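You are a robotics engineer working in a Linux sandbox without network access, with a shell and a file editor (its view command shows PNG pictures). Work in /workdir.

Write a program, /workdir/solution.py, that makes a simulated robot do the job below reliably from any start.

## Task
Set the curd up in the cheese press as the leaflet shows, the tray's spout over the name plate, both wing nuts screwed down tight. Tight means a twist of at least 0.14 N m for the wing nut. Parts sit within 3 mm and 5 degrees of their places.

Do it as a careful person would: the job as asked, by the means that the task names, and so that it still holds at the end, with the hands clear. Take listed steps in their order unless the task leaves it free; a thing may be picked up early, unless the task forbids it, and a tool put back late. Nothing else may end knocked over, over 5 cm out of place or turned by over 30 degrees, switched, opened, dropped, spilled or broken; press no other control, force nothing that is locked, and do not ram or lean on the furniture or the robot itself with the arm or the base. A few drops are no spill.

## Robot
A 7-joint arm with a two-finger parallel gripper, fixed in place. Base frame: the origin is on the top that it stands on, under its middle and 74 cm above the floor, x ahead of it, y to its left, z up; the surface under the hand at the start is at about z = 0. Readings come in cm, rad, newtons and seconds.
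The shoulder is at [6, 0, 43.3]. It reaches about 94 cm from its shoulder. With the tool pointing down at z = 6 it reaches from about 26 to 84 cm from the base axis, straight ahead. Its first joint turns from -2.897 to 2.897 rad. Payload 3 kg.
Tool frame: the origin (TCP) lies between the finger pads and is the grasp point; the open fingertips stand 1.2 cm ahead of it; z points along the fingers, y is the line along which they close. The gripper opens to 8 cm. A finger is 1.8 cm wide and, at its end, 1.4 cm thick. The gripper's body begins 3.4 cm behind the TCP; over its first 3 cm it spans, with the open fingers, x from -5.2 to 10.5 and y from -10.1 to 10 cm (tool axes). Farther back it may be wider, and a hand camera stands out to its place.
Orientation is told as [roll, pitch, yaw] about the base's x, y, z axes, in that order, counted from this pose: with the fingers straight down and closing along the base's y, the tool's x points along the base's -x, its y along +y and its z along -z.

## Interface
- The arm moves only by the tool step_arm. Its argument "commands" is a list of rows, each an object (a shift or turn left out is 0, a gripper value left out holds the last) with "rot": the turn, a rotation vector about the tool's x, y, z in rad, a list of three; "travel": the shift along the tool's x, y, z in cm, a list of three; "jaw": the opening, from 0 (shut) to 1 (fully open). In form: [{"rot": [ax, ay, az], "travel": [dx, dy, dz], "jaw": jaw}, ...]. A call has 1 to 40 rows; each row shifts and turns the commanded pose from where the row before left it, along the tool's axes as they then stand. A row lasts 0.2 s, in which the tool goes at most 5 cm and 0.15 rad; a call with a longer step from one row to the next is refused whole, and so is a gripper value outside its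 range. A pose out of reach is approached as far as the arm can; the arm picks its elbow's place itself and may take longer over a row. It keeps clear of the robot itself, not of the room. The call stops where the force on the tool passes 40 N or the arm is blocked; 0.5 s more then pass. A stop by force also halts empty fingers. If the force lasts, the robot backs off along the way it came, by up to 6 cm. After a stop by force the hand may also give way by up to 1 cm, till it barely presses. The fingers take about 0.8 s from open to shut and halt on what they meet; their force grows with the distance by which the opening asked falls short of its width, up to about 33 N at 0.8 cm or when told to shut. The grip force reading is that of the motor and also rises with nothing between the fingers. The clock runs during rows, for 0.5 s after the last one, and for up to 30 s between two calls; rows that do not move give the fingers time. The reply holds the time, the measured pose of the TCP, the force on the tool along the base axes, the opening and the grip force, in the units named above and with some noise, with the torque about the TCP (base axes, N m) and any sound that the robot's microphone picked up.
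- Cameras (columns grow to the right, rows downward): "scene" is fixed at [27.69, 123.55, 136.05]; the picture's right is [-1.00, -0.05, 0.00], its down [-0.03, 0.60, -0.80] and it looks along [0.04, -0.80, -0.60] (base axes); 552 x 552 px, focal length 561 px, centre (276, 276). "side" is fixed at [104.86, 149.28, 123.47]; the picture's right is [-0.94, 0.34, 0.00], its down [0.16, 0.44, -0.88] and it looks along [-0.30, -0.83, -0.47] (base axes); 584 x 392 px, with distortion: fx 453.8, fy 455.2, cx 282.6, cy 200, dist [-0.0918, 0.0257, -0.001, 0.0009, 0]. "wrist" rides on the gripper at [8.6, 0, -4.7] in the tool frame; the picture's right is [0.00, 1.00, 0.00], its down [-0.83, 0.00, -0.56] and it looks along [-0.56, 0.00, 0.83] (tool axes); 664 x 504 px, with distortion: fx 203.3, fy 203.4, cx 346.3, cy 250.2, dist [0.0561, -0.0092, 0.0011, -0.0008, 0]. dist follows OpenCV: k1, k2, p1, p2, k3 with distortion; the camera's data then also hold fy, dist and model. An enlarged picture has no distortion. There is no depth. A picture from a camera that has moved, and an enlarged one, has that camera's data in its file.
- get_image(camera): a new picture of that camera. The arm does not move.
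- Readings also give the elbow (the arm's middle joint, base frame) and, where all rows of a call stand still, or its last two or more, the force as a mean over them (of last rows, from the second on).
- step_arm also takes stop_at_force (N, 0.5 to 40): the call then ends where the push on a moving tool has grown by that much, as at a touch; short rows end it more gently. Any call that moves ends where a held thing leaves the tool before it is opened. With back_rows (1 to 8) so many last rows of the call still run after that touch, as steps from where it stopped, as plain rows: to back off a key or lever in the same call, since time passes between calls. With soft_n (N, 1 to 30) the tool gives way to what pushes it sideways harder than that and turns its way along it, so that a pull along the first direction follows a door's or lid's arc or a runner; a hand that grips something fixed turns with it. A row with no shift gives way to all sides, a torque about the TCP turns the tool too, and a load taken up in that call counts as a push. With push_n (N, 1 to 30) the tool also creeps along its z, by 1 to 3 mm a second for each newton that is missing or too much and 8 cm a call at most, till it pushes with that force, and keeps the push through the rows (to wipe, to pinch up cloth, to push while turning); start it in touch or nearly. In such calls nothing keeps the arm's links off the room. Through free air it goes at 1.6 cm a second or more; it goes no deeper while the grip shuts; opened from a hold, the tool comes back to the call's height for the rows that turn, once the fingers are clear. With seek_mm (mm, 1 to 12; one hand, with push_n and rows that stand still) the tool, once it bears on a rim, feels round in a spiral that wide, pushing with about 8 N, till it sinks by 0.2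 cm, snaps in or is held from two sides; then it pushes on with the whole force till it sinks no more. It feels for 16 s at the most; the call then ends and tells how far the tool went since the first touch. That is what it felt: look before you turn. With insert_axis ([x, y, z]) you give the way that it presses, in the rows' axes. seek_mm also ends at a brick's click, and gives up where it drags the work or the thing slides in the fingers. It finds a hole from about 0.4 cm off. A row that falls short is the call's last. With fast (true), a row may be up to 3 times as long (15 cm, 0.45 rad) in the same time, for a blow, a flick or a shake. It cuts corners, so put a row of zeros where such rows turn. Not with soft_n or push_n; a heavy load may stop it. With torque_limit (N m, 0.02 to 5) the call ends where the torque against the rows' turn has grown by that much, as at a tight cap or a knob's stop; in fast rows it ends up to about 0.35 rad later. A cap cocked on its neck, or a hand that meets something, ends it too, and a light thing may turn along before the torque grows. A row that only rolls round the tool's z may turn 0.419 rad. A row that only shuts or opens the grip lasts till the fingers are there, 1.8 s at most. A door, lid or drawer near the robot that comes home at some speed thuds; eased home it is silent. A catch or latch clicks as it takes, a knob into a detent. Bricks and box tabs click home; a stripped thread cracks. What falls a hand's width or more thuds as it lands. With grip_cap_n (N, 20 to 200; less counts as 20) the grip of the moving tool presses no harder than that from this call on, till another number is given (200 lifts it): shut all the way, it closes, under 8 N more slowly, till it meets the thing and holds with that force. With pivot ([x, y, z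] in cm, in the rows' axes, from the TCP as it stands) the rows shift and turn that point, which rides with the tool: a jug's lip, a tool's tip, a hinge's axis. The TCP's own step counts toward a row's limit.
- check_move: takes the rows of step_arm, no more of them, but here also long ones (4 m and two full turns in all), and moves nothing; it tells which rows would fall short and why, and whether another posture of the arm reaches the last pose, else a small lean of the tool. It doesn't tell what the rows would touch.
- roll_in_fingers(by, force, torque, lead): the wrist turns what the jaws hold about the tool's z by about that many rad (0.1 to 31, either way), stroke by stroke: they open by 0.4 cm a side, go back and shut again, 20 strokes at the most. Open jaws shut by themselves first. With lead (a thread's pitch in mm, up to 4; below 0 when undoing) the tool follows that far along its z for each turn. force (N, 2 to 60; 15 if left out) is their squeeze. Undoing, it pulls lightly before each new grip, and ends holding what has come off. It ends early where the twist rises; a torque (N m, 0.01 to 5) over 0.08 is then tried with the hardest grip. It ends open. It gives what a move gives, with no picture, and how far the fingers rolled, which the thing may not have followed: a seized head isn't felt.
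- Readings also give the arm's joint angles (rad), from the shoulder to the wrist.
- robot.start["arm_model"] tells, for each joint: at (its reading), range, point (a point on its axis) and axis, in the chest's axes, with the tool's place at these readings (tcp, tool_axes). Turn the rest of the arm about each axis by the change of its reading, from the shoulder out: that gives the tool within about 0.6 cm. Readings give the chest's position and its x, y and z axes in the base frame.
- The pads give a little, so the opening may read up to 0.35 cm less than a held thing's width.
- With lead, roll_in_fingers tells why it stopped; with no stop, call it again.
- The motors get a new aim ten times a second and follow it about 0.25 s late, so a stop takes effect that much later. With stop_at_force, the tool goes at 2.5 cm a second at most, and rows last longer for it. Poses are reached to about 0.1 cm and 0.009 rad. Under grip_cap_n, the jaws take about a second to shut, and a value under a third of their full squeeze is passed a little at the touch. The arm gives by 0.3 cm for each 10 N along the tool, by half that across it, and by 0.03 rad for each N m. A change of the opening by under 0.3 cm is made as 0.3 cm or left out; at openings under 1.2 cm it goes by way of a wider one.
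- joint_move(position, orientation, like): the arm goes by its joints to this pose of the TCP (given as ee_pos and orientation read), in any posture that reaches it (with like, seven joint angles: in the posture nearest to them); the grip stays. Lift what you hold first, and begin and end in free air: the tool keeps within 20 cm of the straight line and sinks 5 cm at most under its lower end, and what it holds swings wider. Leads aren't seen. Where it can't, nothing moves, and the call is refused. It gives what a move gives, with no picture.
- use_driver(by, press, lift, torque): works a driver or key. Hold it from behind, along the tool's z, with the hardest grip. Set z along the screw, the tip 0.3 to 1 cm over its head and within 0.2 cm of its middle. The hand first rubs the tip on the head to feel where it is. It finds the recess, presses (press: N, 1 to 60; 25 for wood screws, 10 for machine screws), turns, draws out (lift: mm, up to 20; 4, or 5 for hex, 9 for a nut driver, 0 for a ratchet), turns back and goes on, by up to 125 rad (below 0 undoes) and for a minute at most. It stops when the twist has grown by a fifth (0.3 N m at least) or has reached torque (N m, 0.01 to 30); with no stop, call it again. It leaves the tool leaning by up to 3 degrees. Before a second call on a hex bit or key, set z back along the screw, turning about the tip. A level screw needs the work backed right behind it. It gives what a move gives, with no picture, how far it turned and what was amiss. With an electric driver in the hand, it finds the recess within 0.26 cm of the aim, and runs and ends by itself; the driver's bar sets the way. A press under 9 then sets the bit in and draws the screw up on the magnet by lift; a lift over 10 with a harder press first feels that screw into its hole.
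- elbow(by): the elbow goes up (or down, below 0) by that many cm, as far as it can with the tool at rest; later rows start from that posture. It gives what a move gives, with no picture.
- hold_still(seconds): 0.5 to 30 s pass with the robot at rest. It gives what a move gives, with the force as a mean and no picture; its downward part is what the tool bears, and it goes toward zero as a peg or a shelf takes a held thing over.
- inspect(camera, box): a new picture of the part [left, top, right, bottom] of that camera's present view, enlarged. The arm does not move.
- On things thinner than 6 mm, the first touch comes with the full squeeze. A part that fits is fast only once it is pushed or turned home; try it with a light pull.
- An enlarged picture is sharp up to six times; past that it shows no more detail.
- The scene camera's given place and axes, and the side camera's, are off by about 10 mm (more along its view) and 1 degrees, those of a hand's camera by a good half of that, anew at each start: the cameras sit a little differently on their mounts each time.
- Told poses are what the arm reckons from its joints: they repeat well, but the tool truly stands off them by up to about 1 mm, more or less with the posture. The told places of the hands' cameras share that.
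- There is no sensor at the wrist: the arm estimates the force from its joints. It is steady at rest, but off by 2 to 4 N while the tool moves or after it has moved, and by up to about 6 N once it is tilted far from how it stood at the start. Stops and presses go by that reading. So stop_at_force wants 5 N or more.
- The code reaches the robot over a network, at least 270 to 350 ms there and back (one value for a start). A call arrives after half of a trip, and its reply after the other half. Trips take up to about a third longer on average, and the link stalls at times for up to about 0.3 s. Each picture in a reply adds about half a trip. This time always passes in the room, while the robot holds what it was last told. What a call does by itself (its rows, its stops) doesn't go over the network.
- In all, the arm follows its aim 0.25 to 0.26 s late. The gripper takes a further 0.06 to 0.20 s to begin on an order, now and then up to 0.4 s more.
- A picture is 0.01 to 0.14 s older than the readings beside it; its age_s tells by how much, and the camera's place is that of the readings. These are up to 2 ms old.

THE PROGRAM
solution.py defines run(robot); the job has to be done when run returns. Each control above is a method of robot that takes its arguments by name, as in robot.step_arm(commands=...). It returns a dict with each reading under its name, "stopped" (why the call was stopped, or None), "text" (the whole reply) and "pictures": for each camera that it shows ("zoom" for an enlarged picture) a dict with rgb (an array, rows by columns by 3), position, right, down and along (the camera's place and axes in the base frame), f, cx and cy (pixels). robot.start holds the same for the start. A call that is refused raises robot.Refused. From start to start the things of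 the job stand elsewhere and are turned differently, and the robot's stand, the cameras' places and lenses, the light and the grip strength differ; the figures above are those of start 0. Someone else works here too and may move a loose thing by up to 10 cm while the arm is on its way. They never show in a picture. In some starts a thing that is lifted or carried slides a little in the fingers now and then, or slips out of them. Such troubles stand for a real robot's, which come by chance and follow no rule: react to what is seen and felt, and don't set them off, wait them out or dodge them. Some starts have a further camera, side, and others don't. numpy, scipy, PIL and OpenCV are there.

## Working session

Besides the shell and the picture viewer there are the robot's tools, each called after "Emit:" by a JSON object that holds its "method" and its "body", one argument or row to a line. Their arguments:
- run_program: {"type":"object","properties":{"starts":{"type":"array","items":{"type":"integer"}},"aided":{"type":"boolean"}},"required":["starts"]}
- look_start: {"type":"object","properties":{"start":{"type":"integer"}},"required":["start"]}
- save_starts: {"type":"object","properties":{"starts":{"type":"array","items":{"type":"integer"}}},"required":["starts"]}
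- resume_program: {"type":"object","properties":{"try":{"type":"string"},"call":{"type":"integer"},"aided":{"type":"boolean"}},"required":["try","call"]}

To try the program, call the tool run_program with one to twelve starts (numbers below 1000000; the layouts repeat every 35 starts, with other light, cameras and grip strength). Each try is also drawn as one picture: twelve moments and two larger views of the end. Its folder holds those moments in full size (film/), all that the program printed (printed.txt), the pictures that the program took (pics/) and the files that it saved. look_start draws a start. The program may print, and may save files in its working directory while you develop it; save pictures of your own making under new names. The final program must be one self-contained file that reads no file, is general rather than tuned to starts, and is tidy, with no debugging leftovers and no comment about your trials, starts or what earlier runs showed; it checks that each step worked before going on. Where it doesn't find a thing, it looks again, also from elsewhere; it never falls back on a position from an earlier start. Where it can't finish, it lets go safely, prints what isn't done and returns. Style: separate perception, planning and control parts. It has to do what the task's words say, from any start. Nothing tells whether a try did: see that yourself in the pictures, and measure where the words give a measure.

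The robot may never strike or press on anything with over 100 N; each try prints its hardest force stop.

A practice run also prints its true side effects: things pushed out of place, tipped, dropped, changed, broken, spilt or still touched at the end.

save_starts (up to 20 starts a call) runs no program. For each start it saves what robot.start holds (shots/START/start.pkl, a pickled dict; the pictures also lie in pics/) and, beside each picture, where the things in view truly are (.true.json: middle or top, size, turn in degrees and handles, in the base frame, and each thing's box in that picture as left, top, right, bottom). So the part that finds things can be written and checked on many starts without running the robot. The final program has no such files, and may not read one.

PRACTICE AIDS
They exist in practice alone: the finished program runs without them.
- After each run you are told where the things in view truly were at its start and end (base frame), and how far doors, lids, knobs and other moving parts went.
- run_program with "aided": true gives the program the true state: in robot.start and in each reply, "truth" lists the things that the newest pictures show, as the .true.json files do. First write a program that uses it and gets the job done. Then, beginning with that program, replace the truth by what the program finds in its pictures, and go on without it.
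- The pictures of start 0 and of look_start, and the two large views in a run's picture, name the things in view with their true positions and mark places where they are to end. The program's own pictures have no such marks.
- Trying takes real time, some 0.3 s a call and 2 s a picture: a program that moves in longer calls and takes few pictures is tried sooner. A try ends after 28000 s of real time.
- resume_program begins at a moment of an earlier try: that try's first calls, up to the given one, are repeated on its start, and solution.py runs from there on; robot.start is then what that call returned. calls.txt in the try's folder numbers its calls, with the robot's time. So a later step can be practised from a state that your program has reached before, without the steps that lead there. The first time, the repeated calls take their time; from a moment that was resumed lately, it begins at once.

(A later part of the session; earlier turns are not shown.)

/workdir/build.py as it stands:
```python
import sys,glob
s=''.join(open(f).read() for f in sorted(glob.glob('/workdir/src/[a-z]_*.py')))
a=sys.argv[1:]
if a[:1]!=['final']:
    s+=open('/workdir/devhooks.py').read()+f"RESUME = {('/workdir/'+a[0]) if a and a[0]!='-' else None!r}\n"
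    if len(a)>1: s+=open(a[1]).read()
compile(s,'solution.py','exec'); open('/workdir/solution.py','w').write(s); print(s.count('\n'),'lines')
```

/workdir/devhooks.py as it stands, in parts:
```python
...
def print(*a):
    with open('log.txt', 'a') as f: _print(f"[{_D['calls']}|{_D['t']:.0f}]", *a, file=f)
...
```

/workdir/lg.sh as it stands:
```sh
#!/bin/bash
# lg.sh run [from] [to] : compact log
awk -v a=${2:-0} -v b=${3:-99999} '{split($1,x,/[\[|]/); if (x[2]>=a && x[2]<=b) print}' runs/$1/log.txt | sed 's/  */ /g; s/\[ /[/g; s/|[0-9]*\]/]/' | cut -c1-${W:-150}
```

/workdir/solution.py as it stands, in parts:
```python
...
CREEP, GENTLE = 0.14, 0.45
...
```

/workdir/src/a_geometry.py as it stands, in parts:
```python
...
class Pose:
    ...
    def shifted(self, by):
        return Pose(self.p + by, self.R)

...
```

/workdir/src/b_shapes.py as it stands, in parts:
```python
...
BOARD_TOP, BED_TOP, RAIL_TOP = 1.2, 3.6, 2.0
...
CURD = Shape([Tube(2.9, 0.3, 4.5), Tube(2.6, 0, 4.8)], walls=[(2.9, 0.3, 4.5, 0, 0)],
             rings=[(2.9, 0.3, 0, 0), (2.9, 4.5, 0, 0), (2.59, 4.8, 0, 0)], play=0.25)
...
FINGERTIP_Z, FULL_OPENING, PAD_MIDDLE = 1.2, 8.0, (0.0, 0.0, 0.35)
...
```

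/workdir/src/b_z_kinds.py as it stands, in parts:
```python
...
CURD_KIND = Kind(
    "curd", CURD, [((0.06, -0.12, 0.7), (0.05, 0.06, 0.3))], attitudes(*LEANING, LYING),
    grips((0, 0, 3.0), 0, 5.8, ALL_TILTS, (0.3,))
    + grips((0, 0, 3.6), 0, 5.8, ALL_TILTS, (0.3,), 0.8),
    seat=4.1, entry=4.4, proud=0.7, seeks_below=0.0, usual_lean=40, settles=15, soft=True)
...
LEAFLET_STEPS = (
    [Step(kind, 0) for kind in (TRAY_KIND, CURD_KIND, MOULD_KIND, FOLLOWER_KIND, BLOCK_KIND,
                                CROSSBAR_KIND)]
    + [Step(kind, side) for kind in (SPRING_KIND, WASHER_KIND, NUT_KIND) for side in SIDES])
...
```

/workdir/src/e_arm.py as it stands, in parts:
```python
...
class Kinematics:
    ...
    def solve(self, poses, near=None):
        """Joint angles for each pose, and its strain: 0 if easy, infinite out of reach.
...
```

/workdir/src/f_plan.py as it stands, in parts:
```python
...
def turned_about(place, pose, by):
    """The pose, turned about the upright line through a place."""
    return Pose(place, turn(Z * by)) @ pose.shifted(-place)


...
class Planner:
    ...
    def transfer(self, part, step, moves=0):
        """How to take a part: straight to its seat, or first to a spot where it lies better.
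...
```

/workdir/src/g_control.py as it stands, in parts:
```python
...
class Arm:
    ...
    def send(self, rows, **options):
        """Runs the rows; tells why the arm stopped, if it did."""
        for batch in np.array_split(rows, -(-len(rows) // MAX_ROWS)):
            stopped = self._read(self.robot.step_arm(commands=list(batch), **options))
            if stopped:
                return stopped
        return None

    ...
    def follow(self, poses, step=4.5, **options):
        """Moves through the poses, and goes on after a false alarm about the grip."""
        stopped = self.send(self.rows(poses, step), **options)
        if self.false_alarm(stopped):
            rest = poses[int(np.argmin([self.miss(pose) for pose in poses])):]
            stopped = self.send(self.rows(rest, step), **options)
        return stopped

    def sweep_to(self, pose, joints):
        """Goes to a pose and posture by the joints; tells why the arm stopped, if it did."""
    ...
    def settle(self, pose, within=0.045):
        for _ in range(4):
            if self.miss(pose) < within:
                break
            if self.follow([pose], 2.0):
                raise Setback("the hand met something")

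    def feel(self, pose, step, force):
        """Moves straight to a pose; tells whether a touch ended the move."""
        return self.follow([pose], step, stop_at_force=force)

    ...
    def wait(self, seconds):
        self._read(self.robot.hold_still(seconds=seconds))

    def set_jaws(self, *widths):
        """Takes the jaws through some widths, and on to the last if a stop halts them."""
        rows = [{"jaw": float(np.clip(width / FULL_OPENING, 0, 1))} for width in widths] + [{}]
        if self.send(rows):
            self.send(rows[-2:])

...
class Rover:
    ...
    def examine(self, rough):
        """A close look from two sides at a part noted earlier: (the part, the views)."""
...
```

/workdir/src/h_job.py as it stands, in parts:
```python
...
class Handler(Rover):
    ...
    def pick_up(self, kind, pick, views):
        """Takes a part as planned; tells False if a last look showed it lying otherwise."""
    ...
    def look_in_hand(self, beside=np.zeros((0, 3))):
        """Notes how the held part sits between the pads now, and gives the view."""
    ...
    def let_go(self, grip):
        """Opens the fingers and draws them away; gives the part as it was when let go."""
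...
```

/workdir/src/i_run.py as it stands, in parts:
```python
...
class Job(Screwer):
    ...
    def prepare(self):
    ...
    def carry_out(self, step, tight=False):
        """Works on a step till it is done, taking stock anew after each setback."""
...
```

```bash
cd /workdir && cat x_curd.py x_c.py x_a.py; cat mock.py | head -150
```

```text
@_wrap(Arm, 'set_jaws')
def _(old, s, w):
    if abs(w - 5.3) < 0.01:
        w = (5.4, 5.15, 0)[int(abs(s.robot.start['ee_pos'][0]) * 100) % 3]
        for t in (5.7, 5.55, 5.4, 5.15):
            if t > w: old(s, t); print('   curd ask', t, s.width, _D['gf']); old(s, 6.4)
        old(s, w); print('   curd FINAL ask', w, s.width, _D['gf'])
    else: old(s, w)
def run(robot):
    def go(w, n=3):
        o = f'{w}: '
        r = robot.step_arm(commands=[{'jaw': w / 8}])
        for k in range(n + 1):
            o += f"{r['width']}/{r['gripper_force']}{'!' if r.get('stopped') else ''}@{r['time'] % 100:.1f} "
            if k < n: r = robot.hold_still(seconds=0.5)
        _print(o)
    for w in PROTO:
        if w == 'see':
            r = robot.get_image(camera='wrist')
        else: go(w)
PROTO=[6.2,5.9,5.6,5.3,5.0,'see',6.2,'see',5.9,5.6,5.3,5.0,4.7,'see',6.2,'see',5.9,5.6,5.3,5.0,4.7,6.5]
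def _run(s):
    s.prepare(); r = s.arm.robot; arm = s.arm; K = s.kinematics
    part, views = s.examine([p for p in s.scene.loose if p.kind is BLOCK_KIND][0])
    assert s.pick_up(BLOCK_KIND, s.planner.transfer(part, LEAFLET_STEPS[4]).pick, views)
    rng = np.random.default_rng(1)
    def jm(q, like=True, tag=''):
        q = np.array(q, float); T = K.tool_at(q); lean = Rotation.from_matrix(T.R @ FINGERS_DOWN).as_euler('xyz'); q0 = arm.joints; t = _D['t']
        try: arm._read(r.joint_move(position=T.p.tolist(), orientation=lean.tolist(), **({'like': q.tolist()} if like else {})))
        except r.Refused: return False
        if tag or abs(_D['t'] - t - 1.1 - np.abs(q0 - arm.joints).max() / .75) > .8: print(tag, 'ok', q0, arm.joints, round(_D['t'] - t, 1))
        return True
    arm.follow([arm.tool.shifted(20 * Z)])
    G = np.array([0.33, 0.55, 0, 2.3, 0.02, 1.0, -3.13])
    for q7 in (-.5, .5, 1.8):
        jm([.33, .2, 0, 2.4, 0, .6, q7]); jm(G, tag=f'q7 {q7}'); jm([.33, .2, 0, 2.4, 0, .6, arm.joints[6]])
    n = 0
    while n < 60:
        az = rng.uniform(-.6, .4); T = Pose(np.r_[6, 0, rng.uniform(24, 40)] + rng.uniform(22, 50) * turn(Z * az)[:, 0], tool_axes(az + rng.uniform(-2.1, 3.6), rng.uniform(-.5, .9)))
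        (q,), (c,) = K.solve([T])
        if c < 5:
            n += 1
            if not jm(q):
                mid = (q + arm.joints) / 2; print('   halves', jm(mid), jm(q))
    print(arm.width)
Job.run = _run
Job.withdraw = lambda s: None
# kinematic mock with stubbed vision: catches plain code errors in the control part.  usage: mock.py survey.pkl start
import sys,os,pickle,glob
os.makedirs('/tmp/mock',exist_ok=True); os.chdir('/tmp/mock')
if os.path.exists('log.txt'): os.remove('log.txt')
exec(open('/workdir/solution.py').read())
st=pickle.load(open(f'/workdir/shots/{sys.argv[2]}/start.pkl','rb')); d=_load('/workdir/'+sys.argv[1])
class Rob:
    class Refused(Exception): pass
    def __init__(s): s.start=st; s.T=Pose(st['ee_pos'],Rotation.from_euler('xyz',st['orientation']).as_matrix()@FINGERS_DOWN); s.w=8; s.t=0; s.n=0; s.q=np.array(st['joint angles'])
    def rep(s,stop=None): return {'ee_pos':s.T.p.round(2).tolist(),'orientation':Rotation.from_matrix(s.T.R@FINGERS_DOWN).as_euler('xyz').tolist(),'width':s.w,'joint angles':s.q.tolist(),'contact_force':[0,0,0],'ft_torque':[0,0,.3*(s.w<3)*(s.n%4==3)*3],'stopped':stop,'time':s.t,'gripper_force':(5 if 4.8<s.w<6 else 30) if G.get('w') else 15*(s.n%4==3 and s.w<3),'text':''}
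    def step_arm(s,commands,**o):
        assert 1<=len(commands)<=40; import json; json.dumps(commands); json.dumps(o)
        for r in commands:
            a,t=np.array(r.get('rot',[0,0,0])),np.array(r.get('travel',[0,0,0])); s.t+=.2
            assert np.linalg.norm(t)<=5 and np.linalg.norm(a)<=(.419 if not a[:2].any() and not t.any() else .15),r
            s.T=s.T@Pose(t,turn(a))
            if 'jaw' in r:
                assert 0<=r['jaw']<=1; s.w=max(8*r['jaw'],G.get('w',0) if r['jaw']*8<G.get('w',0) else 0)
        s.q=KIN.solve([s.T],s.q)[0][0]
        if 'torque_limit' in o and 'push_n' not in o and abs(commands[-2]['rot'][2])<.2:
            s.n+=1
            if s.n%4==3: return s.rep('torque')
        if G.get('pull') and 'stop_at_force' in o: G['pull']=0; return s.rep('force')
        if 'push_n' in o: G['pull']=1
        return s.rep()
    def joint_move(s,position,orientation,like):
        s.T=Pose(position,Rotation.from_euler('xyz',orientation).as_matrix()@FINGERS_DOWN); s.t+=1.1+np.abs(s.q-like).max()/.75; s.q=np.array(like); return s.rep()
    def hold_still(s,seconds): return s.rep()
    def check_move(s,commands): return {'text':'every row is in reach'}
    def inspect(s,**k): return {'pictures':{'zoom':s.get_image()['pictures']['wrist']}}
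    def get_image(s,**k):
        R=s.T.R@CAMERA_IN_TOOL.R; return {'pictures':{'wrist':{**{a:b for a,b in st['pictures']['wrist'].items() if a!='dist'},'right':R[:,0],'down':R[:,1],'along':R[:,2]}}}
G={}; KIN=Kinematics(st)
_ov=_dump=lambda *a,**k:None
fit=lambda b,*a,**k:b; support=lambda *a,**k:.8; likeness=lambda *a,**k:.8; locate=lambda kind,place,*a,**k:(.8,min((p for p in J[0].scene.loose if p.kind is kind),key=lambda p:np.linalg.norm(p.middle-place)))
by_its_spout=lambda t,*a:(.5,t); sharpened=lambda p,*a,**k:(.8,p); J=[]
def prep(s): J.append(s); s.scene=_scene(d); s.planner=Planner(s.kinematics,s.scene)
Job.prepare=prep
Scene.note_loose_parts=lambda *a:None
_pu=Handler.pick_up
def pu(s,kind,pick,*a,**k): G['w']=pick.grip.width-.8*kind.soft; return _pu(s,kind,pick,*a,**k)
Handler.pick_up=pu
_lg=Handler.let_go
def lg(s,*a,**k):
    G['w']=0; p=_lg(s,*a,**k)
    return p if p.pose.axis[2]>.99 else p.placed(Pose(np.r_[p.middle[:2],1.2]))
Handler.let_go=lg
if len(sys.argv)>3: exec(open('/workdir/'+sys.argv[3]).read())
run(Rob())
```

```bash
cd /workdir && for r in 032 033 034 035; do echo == $r; cat runs/${r}_start68/printed.txt | cut -c1-170 | head -40; done; grep -h "close True 5.8\|close False 5.8" runs/0[23]*/log.txt | awk '{printf "%s/%s ", $5,$6}'
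```

```text
== 032
== 033
== 034
== 035
4.87/7.4 5.13/4.3 5.04/4.8 5.05/4.0 5.07/5.3 5.1/3.8 5.05/5.1 5.11/4.6 5.06/4.7 5.12/3.6 5.03/4.1 4.79/7.7 5.07/4.5 5.04/2.9 5.02/4.9 4.98/1.6 4.99/3.9 5.04/4.5 5.1/4.3 5.11/3.9 5.04/4.5 5.04/4.7 5.05/4.4 5.04/5.1 5.15/4.0 4.26/13.1 4.86/6.3 4.91/0.1 4.76/6.9 4.67/3.7 4.9/4.7 4.88/6.9 5.33/2.8 5.3/2.1 5.25/3.0 5.12/3.5 5.28/2.4 5.28/2.0 5.28/1.5 5.35/2.3 5.01/3.2 5.28/2.8 5.32/3.0 4.74/2.8 
```

```bash
cd /workdir && for r in 032 033 034 035; do echo == $r; ls runs/${r}_start68 | head -20 | tr '\n' ' '; echo; cat runs/${r}_start68/log.txt | cut -c1-200 | head -40; done; ls x_*; cat x_e.py | head -60
```

```text
== 032
calls.txt film.png log.txt printed.txt solution.py start.pkl 
[105|0] 5.5 190.2:5.38/1.7! 191.4:5.38/1.7 192.7:5.38/2.4 194.0:5.38/2.1 195.3:5.38/1.8
[105|0] 5.35 197.9:5.2/3.3! 199.2:5.2/3.1 200.5:5.2/2.9 201.8:5.2/3.4 203.1:5.2/3.3
[105|0] 5.2 205.8:5.07/4.6! 207.0:5.07/4.3 208.3:5.07/4.8 209.6:5.07/4.2 210.9:5.07/3.4
[105|0] 5.1 213.7:4.99/4.8! 215.0:4.99/5.0 216.3:4.99/4.4 217.6:4.99/5.4 218.9:4.99/4.7
[105|0] 4.95 221.6:4.81/7.0! 222.8:4.81/6.5 224.1:4.81/6.6 225.4:4.81/7.0 226.7:4.81/6.9
[105|0] dict_keys(['stopped', 'text', 'every row is in reach', 'pictures'])
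[105|0] The press is set up, and both wing nuts are tight.
[105|0] END cpu 1
== 033
calls.txt film.png log.txt printed.txt solution.py start.pkl 
[105|0] only+3 7.07 1.2s 5.2/2.6!2>4.68/10.1 | 1.4s 5.25/2.9!3>5.25/2.1 | 1.3s 5.38/1.8!3>5.38/1.2 | 1.3s 5.25/2.4!2>5.25/1.9 | 1.5s 5.38/1.5!4>5.38/1.5 | 1.3s 5.28/2.3!1>5.25/1.7 | 1.3s 5.41/2.2!3>5.
[105|0] only 7.12 1.3s 5.3/2.4!1>5.3/3.0 | 1.2s 5.28/2.5>5.3/2.6 | 1.4s 5.28/2.0!1>5.3/2.3 | 1.7s 5.36/2.5!1>5.36/3.9 | 1.2s 5.41/2.8>5.41/3.4 | 1.4s 5.33/3.3!1>5.36/4.0 | 1.4s 5.3/2.4!1>5.33/3.2
[105|0] trav 7.07 1.4s 5.3/3.0!1>5.33/3.7 | 1.4s 5.33/3.3!1>5.33/2.9 | 1.2s 5.3/3.1!1>5.3/3.5 | 1.3s 5.28/2.9!1>5.3/3.2 | 1.3s 5.33/3.3!1>5.33/2.9 | 1.3s 5.36/2.1!1>5.36/3.4 | 1.3s 5.43/3.2!1>5.41/2.5
[105|0] trav near 6.11 1.2s 5.33/2.2!1>5.36/3.4 | 1.4s 5.3/3.1>5.3/3.8 | 1.3s 5.28/2.0!1>5.28/2.7 | 1.4s 5.3/2.5!1>5.3/2.6 | 1.2s 5.28/3.4!1>5.28/3.0 | 1.2s 5.3/1.8!1>5.3/1.9 | 1.1s 5.28/2.1!1>5.28/2.
[105|0] only near 6.06 1.2s 5.28/2.2!1>5.28/2.5 | 1.9s 5.49/2.5>5.49/3.6 | 1.3s 5.3/3.4!1>5.33/3.6 | 1.2s 5.28/2.8!1>5.3/3.1 | 1.2s 5.36/4.0!1>5.33/3.5 | 1.4s 5.36/2.7>5.36/4.0 | 1.2s 5.41/3.0>5.38/2.
[105|0] only+3 near 6.11 1.2s 5.33/2.9!3>5.33/3.2 | 1.3s 5.3/2.7!2>5.33/3.4 | 1.4s 5.33/3.4!3>5.33/3.6 | 1.3s 5.33/4.3!2>5.3/3.0 | 1.2s 5.33/2.4!2>5.33/2.5 | 1.2s 5.28/2.8!2>5.3/3.5 | 1.7s 5.33/2.8!2>
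[105|0] free 8.01 1.1s 6.4/0.1>6.4/0.0 | 1.2s 6.4/0.1>6.4/0.1 | 1.2s 6.4/0.1>6.4/0.0 | 1.4s 6.4/0.1>6.4/0.0 | 1.2s 6.4/0.1>6.4/0.1 | 1.4s 6.4/0.0>6.4/0.0 | 1.2s 6.4/0.1>6.4/0.0
[105|0] free only 8.01 1.2s 6.4/0.0>6.4/0.0 | 1.4s 6.4/0.0>6.4/0.0 | 1.2s 6.4/0.0>6.4/0.1 | 1.1s 6.4/0.0>6.4/0.1 | 1.2s 6.4/0.1>6.4/0.1 | 1.2s 6.4/0.1>6.4/0.1 | 1.2s 6.4/0.1>6.4/0.1
[105|0] The press is set up, and both wing nuts are tight.
[105|0] END cpu 1
== 034
calls.txt film.png log.txt printed.txt solution.py start.pkl 
[105|0] only+3 25 [5.41 5.52 5.59] 
[105|0] only 25 [5.39 5.54 5.56] 3 5.59/0.5>5.25/27.4>5.59/1.2>5.56/0.8 | 25 4.89/13.4>5.59/1.2>5.59/0.9>5.59/0.6 | 29 5.59/1.0>4.81/9.1>5.59/0.0>5.54/1.4
[105|0] trav 25 [5.39 5.46 5.56] 15 4.91/13.3>5.25/26.9>5.54/0.0>5.56/1.5 | 26 4.78/7.3!1>5.56/1.4>5.54/1.1>5.54/1.1
[105|0] cap 20 [5.25 5.51 5.56] 3 4.84/11.6>5.59/0.9>5.59/1.1>5.54/1.2 | 9 5.59/0.1!1>4.89/12.4>5.54/1.2>5.54/0.9 | 10 4.99/16.9>5.38/34.1>4.81/10.5>5.56/1.5 | 21 4.76/7.4!1>5.51/0.0>5.56/1.4>5.56/0.1
[105|0] The press is set up, and both wing nuts are tight.
[105|0] END cpu 3
== 035
calls.txt film.png hand_108.pkl hand_110.pkl hand_115.pkl hand_120.pkl hand_126.pkl hand_128.pkl hand_133.pkl hand_139.pkl hand_145.pkl hand_147.pkl hand_153.pkl hand_159.pkl hand_165.pkl hand_167.pkl hand_172.pkl hand_177.pkl log.txt ov_0108_1_hand.jpg 
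[105|0] 5.15/3.3 5.1/3.7 5.1/3.5 5.25/1.8 5.15/3.5 5.12/2.1 5.28/1.8 5.15/3.5 5.17/3.2 5.2/2.9 5.1/4.4 5.2/4.0 5.15/4.0 5.2/3.7 5.2/3.7 5.17/3.2 5.17/3.3 5.2/3.7 5.28/3.5 5.2/3.3 5.28/3.2 5.15/2.8 5.1
[106|349]      STOP row 1: the held thing left the tool [80.33, 32.24, 5.31] [-0.3, -0.9, -0.9]
[107|351] ask 5.3 5.2 3.5
[108|351]   hand 0.79 d [ 0.19 -0.03  0.26] rot [-0.7 -0.1 -0.3] w 5.2
[110|353]   hand 0.81 d [ 0.06 -0.01  0.03] rot [-0.1  0.1 -0.3] w 5.2
[115|360]   hand 0.80 d [ 0.08 -0.    0.43] rot [-0.1  0.5 -0.5] w 5.17
[120|368]   hand 0.79 d [0.06 0.   0.33] rot [-0.1  0.6 -0.4] w 5.17
[120|368] 5.17 2.8 [-0.9 -1.8 -2.4]
[125|378] ask 5.4 5.38 0.8
[126|378]   hand 0.83 d [ 0.2  -0.02  0.04] rot [-0.4  0.2 -0.1] w 5.38
[128|380]   hand 0.80 d [0.12 0.   0.15] rot [-0.2  0.1  0.2] w 5.43
[133|387]   hand 0.81 d [0.08 0.   0.4 ] rot [-0.   0.3  0.1] w 5.43
[135|391]      STOP row 3: the held thing left the tool [75.25, 23.03, 16.97] [-2.1, -3.1, -1.0]
[139|396]   hand 0.80 d [ 0.15 -0.    0.48] rot [0.  0.5 0. ] w 5.41
[139|396] 5.41 2.3 [-0.7 -2.4 -1.7]
[140|400]      STOP row 13: F [80.29, 32.23, 5.62] [-1.5, -2.2, -1.1]
[144|406] ask 5.45 5.43 0.8
[145|406]   hand 0.82 d [ 0.22 -0.02 -0.01] rot [-0.2 -0.3 -0.1] w 5.43
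[147|408]   hand 0.80 d [0.13 0.01 0.27] rot [-0.3  0.1  0.2] w 5.49
[149|412]      STOP row 3: the held thing left the tool [75.21, 22.17, 17.16] [-0.6, -1.2, -1.9]
[153|418]   hand 0.82 d [ 0.1 -0.   0.4] rot [-0.   0.3  0. ] w 5.49
[154|420]      STOP row 2: the held thing left the tool [77.16, 32.19, 11.61] [-0.3, -2.3, -3.5]
[159|428]   hand 0.20 d [ 0.22  0.01 -0.18] rot [-0.3  9.6  0.1] w 5.41
[159|428] 5.41 0.0 [-1.3 -2.2 -1.9]
[164|439] ask 5.5 5.51 0.0
[165|439]   hand 0.25 d [ 0.06 -0.02  0.36] rot [ 0.5  0.3 -0.1] w 5.51
[167|441]   hand 0.24 d [ 0.75 -0.02  0.53] rot [ 0.4 28.2 -0.2] w 5.51
[172|450]   hand 0.25 d [ 0.8  -0.01  0.57] rot [ 0.2 27.7 -0.1] w 5.51
[177|460]   hand 0.23 d [ 0.75 -0.02  0.56] rot [ 0.5 27.5 -0.2] w 5.51
[177|460] 5.51 0.1 [-1.7 -2.4 -1.1]
[180|467] The press is set up, and both wing nuts are tight.
[180|467] END cpu 8
x_a.py
x_c.py
x_curd.py
x_e.py
x_r.py
x_screw.py
from ed import sub, cut
sub('src/b_z_kinds.py','''    return grips((0, 0, 0.7), 0, 1.65, (-10, 0, 10), (0.7, 0.85)) + by_wings
''','''    end_to_end = [grip for spin in range(-30, 31, 10) for side in SIDES
                  for grip in grips((0, 0, 0.8), spin, 1.6, (0,), (0.52, 0.65, 0.8),
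                                    (spin / 30) ** 2, False, side * 90, 1.7)]
    return grips((0, 0, 0.7), 0, 1.65, (-10, 0, 10), (0.7, 0.85)) + by_wings + end_to_end
''')
f='src/f_plan.py'
sub(f,'''                return crowding(for_hand.clearance(points) - 0.35) + in_cloth(points)
''','''                room = for_hand.clearance(points)
                return np.where(room < 0.24, np.inf, crowding(room - 0.35).clip(0, 7)) + in_cloth(points)
''')
sub(f,'def plan(grip, attitude=None, limit=np.inf):','def plan(grip, attitude=None, limit=np.inf, turns=yaws(12)):')
sub(f,'self.scene.board.pose.R @ yaws(12)]','self.scene.board.pose.R @ turns]')
cut(f,'    def relocation(','    def transfer(','''    def standing_up(self, part, limit=np.inf):
        """The transfer that stands a part upright on a free spot."""
        plan = self.putting_aside(part, self.scene.others(part))

        def upright(pick, most):
            return plan(pick.grip, None, most)

        found = self.best_transfer(part, part.kind.grips, alike(part), upright, limit)
        if part.kind is NUT_KIND and abs(part.pose.axis[2]) < 0.6:
            found = self.best_transfer(part, tip_grips(part), [part.pose], upright,
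                                       min(limit, found.cost)) or found
        return found

    def relocation(self, part, easy, limit=np.inf):
        """The transfer that brings a part to a free spot: upright if it can, else as it lies."""
        plan, found = self.putting_aside(part, self.scene.others(part)), self.standing_up(part, limit)

        def as_it_lies(pick, most):
            return plan(pick.grip, pick.part.R, most)

        if found.cost > easy:
            found = self.best_transfer(part, part.kind.grips, alike(part), as_it_lies,
                                       min(limit, found.cost) - 3.5) or found
        if not found and limit == np.inf:
            found = self.best_transfer(part, pinches(part), [part.pose], as_it_lies)
        return found

    def laying_down(self, part, grip, upright, avoided=()):
        """Where to let a held part go: upright, or else so that it is easily stood up later."""
        plan = self.putting_aside(part, [*self.scene.loose, *avoided])
        found = plan(grip) if upright else Choice()
        if found.tool:
            return found
        attitude = part.pose.R
        if part.kind is NUT_KIND and part.pose.axis[2] < -0.9:
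            attitude = turn(attitude[:, 0] * 30 * DEG) @ attitude
        for put in sorted((plan(grip, attitude, turns=R[None]) for R in yaws(12)),
                          key=lambda put: put.cost):
            if put.cost < found.cost > 0.8 * EASY:
                later = self.standing_up(Part(part.kind, put.part), min(found.cost, 2 * EASY)).cost
                if put.cost + min(later, 2 * EASY) < found.cost:
                    found = dataclasses.replace(put, cost=put.cost + min(later, 2 * EASY))
        return found

''')
cut('src/h_job.py','        plan = self.planner.putting_aside(part','        self.travel(put.tool and','''        put = self.planner.laying_down(part, grip, upright, avoided)
```

```bash
cd /workdir && cat > x_a.py <<'EOF'
SOFT_SQUEEZE = 0.7
_co = Handler.close_on
def _close(s, kind, width):
    o = []
    for k in range(30):
        s.arm.send([{"jaw": (width - SOFT_SQUEEZE) / FULL_OPENING}, {}, {}, {}]); o.append(f"{s.arm.width}/{s.arm.grip_force}")
        s.arm.wait(0.5); s.arm.set_jaws(7.1)
    print(' '.join(o))
    return _co(s, kind, width)
Handler.close_on = _close
def _run(s):
    s.prepare(); s.carry_out(LEAFLET_STEPS[1])
Job.run = _run
EOF
for s in 96 99 102 103 104 100; do grep "STEP curd" runs/038_start$s/log.txt; grep -c REFUSED <(awk '/STEP curd/{exit} {print}' runs/038_start$s/log.txt); done; python3 build.py runs/038_start96/state_$(grep "STEP curd" runs/038_start96/log.txt | sed 's/\[\([0-9]*\)|.*/\1/').pkl x_a.py; grep -l -i "broken" runs/0[23]*/* 2>/dev/null | head
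```

```text
[56|105] STEP curd 0  cpu 25
0
[58|108] STEP curd 0  cpu 31
0
[59|107] STEP curd 0  cpu 26
0
[84|163] STEP curd 0  cpu 47
0
[108|211] STEP curd 0  cpu 44
0
[56|106] STEP curd 0  cpu 26
0
2976 lines
```

Emit:
{"method": "resume_program", "body": {
  "try": "038_start96",
  "call": 56
}}

```text
start 96: the program ran to its end; ended at 730 s after 381 calls; force stops 0; side effects: none; picture: runs/041_start96/film.png
truly, at the start (base frame, cm): whey tray middle [72.3, 14.7, 2.3], turned -135.0 degrees; drained curd middle [67.7, 29.1, 3.6], turned 71.0 degrees; cheese mould middle [61.3, 20.7, 4.5], turned -133.0 degrees; follower disc middle [60.7, 39.3, 2.6], turned -93.0 degrees; pressure block middle [41.5, -23.1, 2.6], turned -52.0 degrees; press crossbar middle [42.6, 18.0, 1.9], turned -155.0 degrees; press spring middle [61.6, -2.9, 2.6], turned 7.0 degrees; thick washer middle [42.1, -7.4, 2.3], turned -135.0 degrees; press spring middle [54.5, -10.4, 2.6], turned -96.0 degrees; thick washer middle [37.1, -12.4, 2.3], turned -135.0 degrees; wing nut middle [48.2, 13.2, 2.1], turned 44.0 degrees; wing nut middle [29.0, -7.1, 2.3], turned -135.0 degrees; cheese press bed middle [53.4, 5.3, 9.7], turned -135.0 degrees; grey dairy board middle [52.0, 6.7, 1.3], turned -135.0 degrees; yellow t-shirt middle [61.0, -25.0, 3.2], its own corners (two of the hem, then the upper outer ends) [[56.5, -20.9, 0.2], [60.7, -24.3, 0.1], [56.3, -34.5, 0.1], [63.0, -15.9, 0.1]], the middle of its top edge [66.3, -31.5, 0.3], 19% lying open
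truly, at the end (base frame, cm): whey tray middle [52.5, 6.2, 4.8], turned -135.0 degrees; drained curd middle [53.1, 5.3, 6.5], turned 60.0 degrees; cheese mould middle [61.3, 20.7, 4.5], turned -133.0 degrees; follower disc middle [60.5, 39.5, 2.5], turned -93.0 degrees; pressure block middle [41.5, -23.1, 2.6], turned -52.0 degrees; press crossbar middle [42.6, 18.0, 1.9], turned -155.0 degrees; press spring middle [61.6, -2.9, 2.6], turned 7.0 degrees; thick washer middle [42.1, -7.4, 2.3], turned -135.0 degrees; press spring middle [54.5, -10.4, 2.6], turned -96.0 degrees; thick washer middle [37.1, -12.4, 2.3], turned -135.0 degrees; wing nut middle [48.4, 13.3, 2.0], turned 44.0 degrees; wing nut middle [29.0, -7.1, 2.3], turned -135.0 degrees; cheese press bed middle [53.4, 5.3, 9.7], turned -135.0 degrees; grey dairy board middle [52.0, 6.7, 1.3], turned -135.0 degrees; yellow t-shirt middle [61.0, -25.0, 3.2], its own corners (two of the hem, then the upper outer ends) [[56.5, -20.9, 0.2], [60.7, -24.3, 0.1], [56.3, -34.5, 0.1], [63.0, -15.9, 0.1]], the middle of its top edge [66.3, -31.5, 0.3], 19% lying open
```

```bash
cd /workdir; W=600 ./lg.sh 041_start96 | grep -v STOP
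```

```text
[56] STEP curd 0 cpu 1
[62] exam curd at [-26.89 -6.62 3.56] axis [0. -0. 1.] [0.84, 0.85]
[62] plan seat=True 0.1+0.3 tilt 0>0 lean 0 grip [0. 0. 3.3] w 5.8 cpu 0
[159] 4.92/3.0 5.16/0.5 5.13/2.1 4.89/4.5 5.1/2.4 5.01/3.0 4.44/13.3 4.68/3.7 5.07/2.8 5.1/2.2 4.5/3.1 4.41/13.2 5.04/3.4 5.19/2.2 5.1/1.7 4.41/12.8 4.68/3.7 4.41/13.7 5.04/2.8 4.44/13.5 5.04/2.2 4.95/2.7 5.13/0.3 5.1/1.8 4.41/12.5 4.41/12.8 5.01/2.5 4.44/13.8 4.41/12.9 5.1/1.9
[160] close True 5.8 5.07 2.3
[165] Setback with the curd: the curd was not lifted
[171] press [53.4 5.34 0.06] -134.91 0.54
[183] SURVEY ['cur[-27. -7.]', 'mou[-16. -5.]', 'fol[-29. -19.]', 'blo[29. 12.]', 'cro[-1. -16.]', 'spr[0. 12.]', 'spr[10. 12.]', 'was[24. 1.]', 'was[17. 1.]', 'win[-2. -9.]', 'win[26. -9.]']
[187] exam curd at [-26.95 -6.89 3.55] axis [0. -0. 1.] [0.64, 0.75]
[187] plan seat=True 0.1+0.3 tilt 0>0 lean 0 grip [0. 0. 3.3] w 5.8 cpu 0
[284] 4.41/13.0 4.44/14.7 4.5/3.5 4.41/12.8 5.04/2.0 4.83/3.2 5.07/3.2 5.1/2.1 5.16/0.9 5.13/2.3 4.8/3.4 4.53/3.9 5.04/1.9 5.1/2.0 5.04/3.0 5.1/2.5 4.41/12.4 4.5/3.3 4.41/12.1 5.1/0.6 4.95/3.4 4.83/3.1 5.13/1.5 4.41/12.1 4.98/2.1 5.13/1.7 4.41/12.5 5.1/1.9 5.01/2.4 5.01/2.1
[285] close True 5.8 4.68 3.4
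[289] Setback with the curd: the part has slipped from the fingers
[295] press [53.32 5.27 0.04] -135.09 0.61
[307] SURVEY ['cur[-27. -7.]', 'mou[-17. -5.]', 'fol[-29. -19.]', 'blo[28. 12.]', 'cro[-1. -17.]', 'spr[-0. 12.]', 'spr[10. 12.]', 'was[24. 1.]', 'was[17. 1.]', 'win[-2. -9.]', 'win[26. -8.]']
[312] exam curd at [-27.3 -6.95 3.58] axis [0. -0. 1.] [0.76, 0.72]
[312] plan seat=True 0.1+0.3 tilt 0>0 lean 0 grip [0. 0. 3.3] w 5.8 cpu 0
[409] 5.01/2.0 4.5/3.7 5.04/2.2 5.13/0.1 5.04/1.6 4.41/11.9 5.04/2.4 5.1/1.8 4.41/12.2 5.04/2.2 4.95/2.2 4.41/12.7 5.04/0.4 5.04/2.9 4.95/3.1 5.07/2.8 4.65/3.2 5.07/2.5 5.1/1.7 4.68/3.5 4.41/12.4 5.04/3.6 5.04/2.5 5.1/2.2 5.01/2.6 4.53/3.2 4.98/2.1 4.65/3.5 4.83/3.6 4.41/13.2
[410] close True 5.8 4.41 13.0
[413] hand 0.40 d [0.38 0.01 0.84] rot [-0.4 13.1 0.1] w 5.13
[416] UNLIKE [0.05 0.21 0.07 2.31 -0.05 0.86 -3.25] [0.43 0.63 0.02 1.66 -0.01 0.85 -3.06] [67.7, 29.35, 24.13]
[419] hand 0.46 d [0.26 0.01 0.88] rot [0.2 -0.6 0.3] w 5.1
[419] seat shift [0.01 0.01 0. ]
[421] hand 0.48 d [0.02 0.01 -0. ] rot [0. 0.2 0.2] w 5.1
[421] seat shift [0.03 0. 0. ]
[424] lower True [0.07 0.03 0.09] drop 0.0 F [-1.7 -0.2 4. ]
[430] seat check curd: 0.71 off [-0.28 -0.17 0.01] tilt 0.4 BAD
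[434] press [53.32 5.27 0.03] -134.92 0.61
[434] The press is set up, and both wing nuts are tight.
[437] END cpu 36
```

```bash
cd /workdir && cat > x_a.py <<'EOF'
def _run(s):
    global SOFT_SQUEEZE
    s.prepare(); arm = s.arm; K = s.kinematics
    for sq, order in ((0.55, 'wrj'), (0.55, 'jrw'), (0.63, 'rjw'), (0.7, 'jwr')):
        SOFT_SQUEEZE = sq
        part, views = s.examine([p for p in s.scene.loose if p.kind is CURD_KIND][0])
        tr = s.planner.transfer(part, LEAFLET_STEPS[1])
        if not s.pick_up(CURD_KIND, tr.pick, views): continue
        low = arm.tool; h0 = s.held.pose.p[2]
        arm.follow([low.shifted(2 * Z)], 1.2); a = arm.tool; qa = arm.joints
        b = a.shifted(9 * Z); b = turned_about(K.shoulder, b, 0.1); qb = K.solve([b], qa)[0][0]
        for o in order:
            print('MODE', sq, o)
            if o == 'w': arm.wait(9)
            if o == 'r': arm.follow([b], 0.8); arm.follow([a], 0.8)
            if o == 'j':
                for _ in range(2): arm.sweep_to(b, qb); arm.sweep_to(a, qa)
            s.look_in_hand(); print('gf', [(arm.wait(.5), arm.grip_force)[1] for _ in range(3)])
            if s.held.pose.p[2] - h0 > 1.2: break
        arm.settle(low, 0.1)
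        down = low.shifted(Z * (BOARD_TOP + .05 - (low @ s.held.pose)(CURD.corners)[:, 2].min()))
        arm.feel(down, GENTLE, 6); s.scene.loose.append(s.let_go(s.grip))
Job.run = _run
EOF
python3 build.py runs/038_start104/state_108.pkl x_a.py
```

```text
2986 lines
```

Emit:
{"method": "resume_program", "body": {
  "try": "038_start104",
  "call": 108
}}

```text
start 104: the program ran to its end; ended at 525 s after 161 calls; force stops 0; side effects: none; picture: runs/042_start104/film.png
truly, at the start (base frame, cm): whey tray middle [68.8, 25.2, 2.3], turned -135.0 degrees; drained curd middle [76.4, 35.9, 3.6], turned 64.0 degrees; cheese mould middle [56.6, 35.9, 4.5], turned -132.0 degrees; follower disc middle [66.7, 52.0, 1.6], turned 26.0 degrees; pressure block middle [39.9, -13.6, 2.6], turned 174.0 degrees; press crossbar middle [40.9, 30.8, 1.9], turned -13.0 degrees; press spring middle [46.0, -10.2, 1.4], turned 18.0 degrees; thick washer middle [38.5, 3.2, 2.3], turned -135.0 degrees; press spring middle [62.8, 14.6, 2.6], turned 42.0 degrees; thick washer middle [33.6, -1.8, 2.3], turned -135.0 degrees; wing nut middle [33.6, 8.1, 2.1], turned 9.0 degrees; wing nut middle [25.5, 3.5, 2.3], turned -135.0 degrees; yellow t-shirt middle [57.5, -14.4, 3.2], its own corners (two of the hem, then the upper outer ends) [[53.0, -10.3, 0.2], [57.2, -13.7, 0.1], [52.8, -23.9, 0.1], [59.4, -5.3, 0.1]], the middle of its top edge [62.7, -20.9, 0.3], 19% lying open; cheese press bed middle [49.9, 15.9, 9.7], turned -135.0 degrees; grey dairy board middle [48.4, 17.3, 1.3], turned -135.0 degrees; cheese press leaflet middle [82.5, 6.6, 13.3], turned -138.0 degrees
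truly, at the end (base frame, cm): whey tray middle [49.3, 16.7, 4.8], turned -136.0 degrees; drained curd middle [76.4, 36.0, 3.6], turned 59.0 degrees; cheese mould middle [56.6, 35.9, 4.5], turned -132.0 degrees; follower disc middle [66.7, 52.0, 1.6], turned 26.0 degrees; pressure block middle [39.9, -13.6, 2.6], turned 174.0 degrees; press crossbar middle [40.9, 30.8, 1.9], turned -13.0 degrees; thick washer middle [38.5, 3.2, 2.3], turned -135.0 degrees; press spring middle [62.8, 14.6, 2.6], turned 42.0 degrees; wing nut middle [33.3, 8.0, 2.0], turned 9.0 degrees; wing nut middle [25.5, 3.5, 2.3], turned -135.0 degrees; cheese press leaflet middle [82.5, 6.6, 13.3], turned -138.0 degrees
```

```bash
cd /workdir; W=200 ./lg.sh 042_start104; grep -h "hand\|MODE" runs/042_start104/log.txt | cut -c1-14 | tr '\n' ' '
```

```text
[113] exam curd at [-32.78 3.54 3.6 ] axis [0. -0. 1.] [0.82, 0.69]
[113] plan seat=True 0.1+1.0 tilt 15>15 lean 0 grip [-0.08 0. 3.29] w 5.8 cpu 1
[121] close True 5.8 5.3 2.5
[124] hand 0.84 d [-0.03 -0.01 0.15] rot [-0.2 -0.3 -0.1] w 5.28
[125] MODE 0.55 w
[127] hand 0.85 d [-0.01 -0. 0. ] rot [-0. -0. -0.1] w 5.28
[130] gf [2.3, 2.4, 1.9]
[130] MODE 0.55 r
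[133] hand 0.84 d [-0. -0. 0.] rot [-0. 0. -0.] w 5.28
[136] gf [2.4, 2.6, 2.8]
[136] MODE 0.55 j
[141] hand 0.88 d [0.17 0. 0.57] rot [0.1 -0.1 -0.1] w 5.28
[144] gf [2.2, 2.5, 2.3]
[153] exam curd at [-32.78 3.57 3.59] axis [0. -0. 1.] [0.82, 0.79]
[153] plan seat=True 0.1+1.0 tilt 15>15 lean 0 grip [-0.08 0. 3.29] w 5.8 cpu 1
[161] STOP row 2: the held thing left the tool [76.37, 35.76, 4.55] [-2.1, -1.4, 2.4]
[161] close True 5.8 5.11 4.6
[164] hand 0.87 d [-0.03 0. 0.12] rot [-0. -0. -0.1] w 5.09
[165] MODE 0.55 j
[170] hand 0.88 d [-0.01 -0. 0.01] rot [0. 0. -0.1] w 5.09
[173] gf [4.5, 4.0, 4.4]
[173] MODE 0.55 r
[176] hand 0.87 d [-0. -0. 0.] rot [0. -0. -0.1] w 5.09
[179] gf [3.8, 3.7, 4.0]
[179] MODE 0.55 w
[181] hand 0.87 d [0. 0. 0.] rot [-0. 0. -0.1] w 5.09
[184] gf [3.3, 3.7, 3.6]
[192] exam curd at [-32.91 3.63 3.58] axis [0. -0. 1.] [0.84, 0.81]
[192] plan seat=True 0.1+1.0 tilt 15>15 lean 0 grip [-0.08 0. 3.29] w 5.8 cpu 0
[200] STOP row 3: the held thing left the tool [76.43, 35.83, 4.42] [0.3, -0.4, 0.1]
[200] close True 5.8 4.63 13.9
[203] hand 0.55 d [0.04 -0. 0.09] rot [-0.2 -0.2 -0. ] w 5.21
[204] MODE 0.63 r
[207] hand 0.57 d [0.01 -0.01 0.02] rot [-0. -0. -0.1] w 5.21
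[210] gf [2.1, 1.8, 1.8]
[210] MODE 0.63 j
[215] hand 0.55 d [0.02 -0. 0.07] rot [-0. -0. -0.1] w 5.21
[218] gf [2.2, 1.6, 1.9]
[218] MODE 0.63 w
[220] hand 0.54 d [0.05 -0. 0.12] rot [0.1 -0. -0. ] w 5.21
[223] gf [2.1, 1.6, 1.7]
[231] exam curd at [-32.96 3.4 3.59] axis [0. -0. 1.] [0.67, 0.73]
[231] plan seat=True 0.1+1.0 tilt 15>15 lean 0 grip [-0.08 0. 3.29] w 5.8 cpu 1
[239] STOP row 2: the held thing left the tool [76.45, 36.11, 4.51] [0.0, -2.2, -0.9]
[239] close True 5.8 4.92 4.2
[242] hand 0.72 d [0.35 0.04 1.04] rot [-0.3 -0.1 0.2] w 5.14
[243] MODE 0.7 j
[248] hand 0.73 d [0.03 0. -0.02] rot [0.1 0. -0. ] w 5.14
[251] gf [2.1, 1.6, 1.2]
[251] MODE 0.7 w
[253] hand 0.74 d [0.01 -0. -0.01] rot [0. 0. -0.1] w 5.14
[256] gf [1.2, 2.4, 1.6]
[256] MODE 0.7 r
[259] hand 0.73 d [0.01 -0. -0.01] rot [0. 0. -0.1] w 5.14
[262] gf [2.0, 0.8, 1.5]
[266] The press is set up, and both wing nuts are tight.
[269] END cpu 20
[124|240]   ha [125|242] MODE [127|252]   ha [130|257] MODE [133|264]   ha [136|269] MODE [141|275]   ha [164|316]   ha [165|318] MODE [170|325]   ha [173|330] MODE [176|338]   ha [179|342] MODE [181|352]   ha [203|393]   ha [204|396] MODE [207|404]   ha [210|409] MODE [215|416]   ha [218|421] MODE [220|431]   ha [242|473]   ha [243|475] MODE [248|481]   ha [251|486] MODE [253|496]   ha [256|501] MODE [259|509]   ha 
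```

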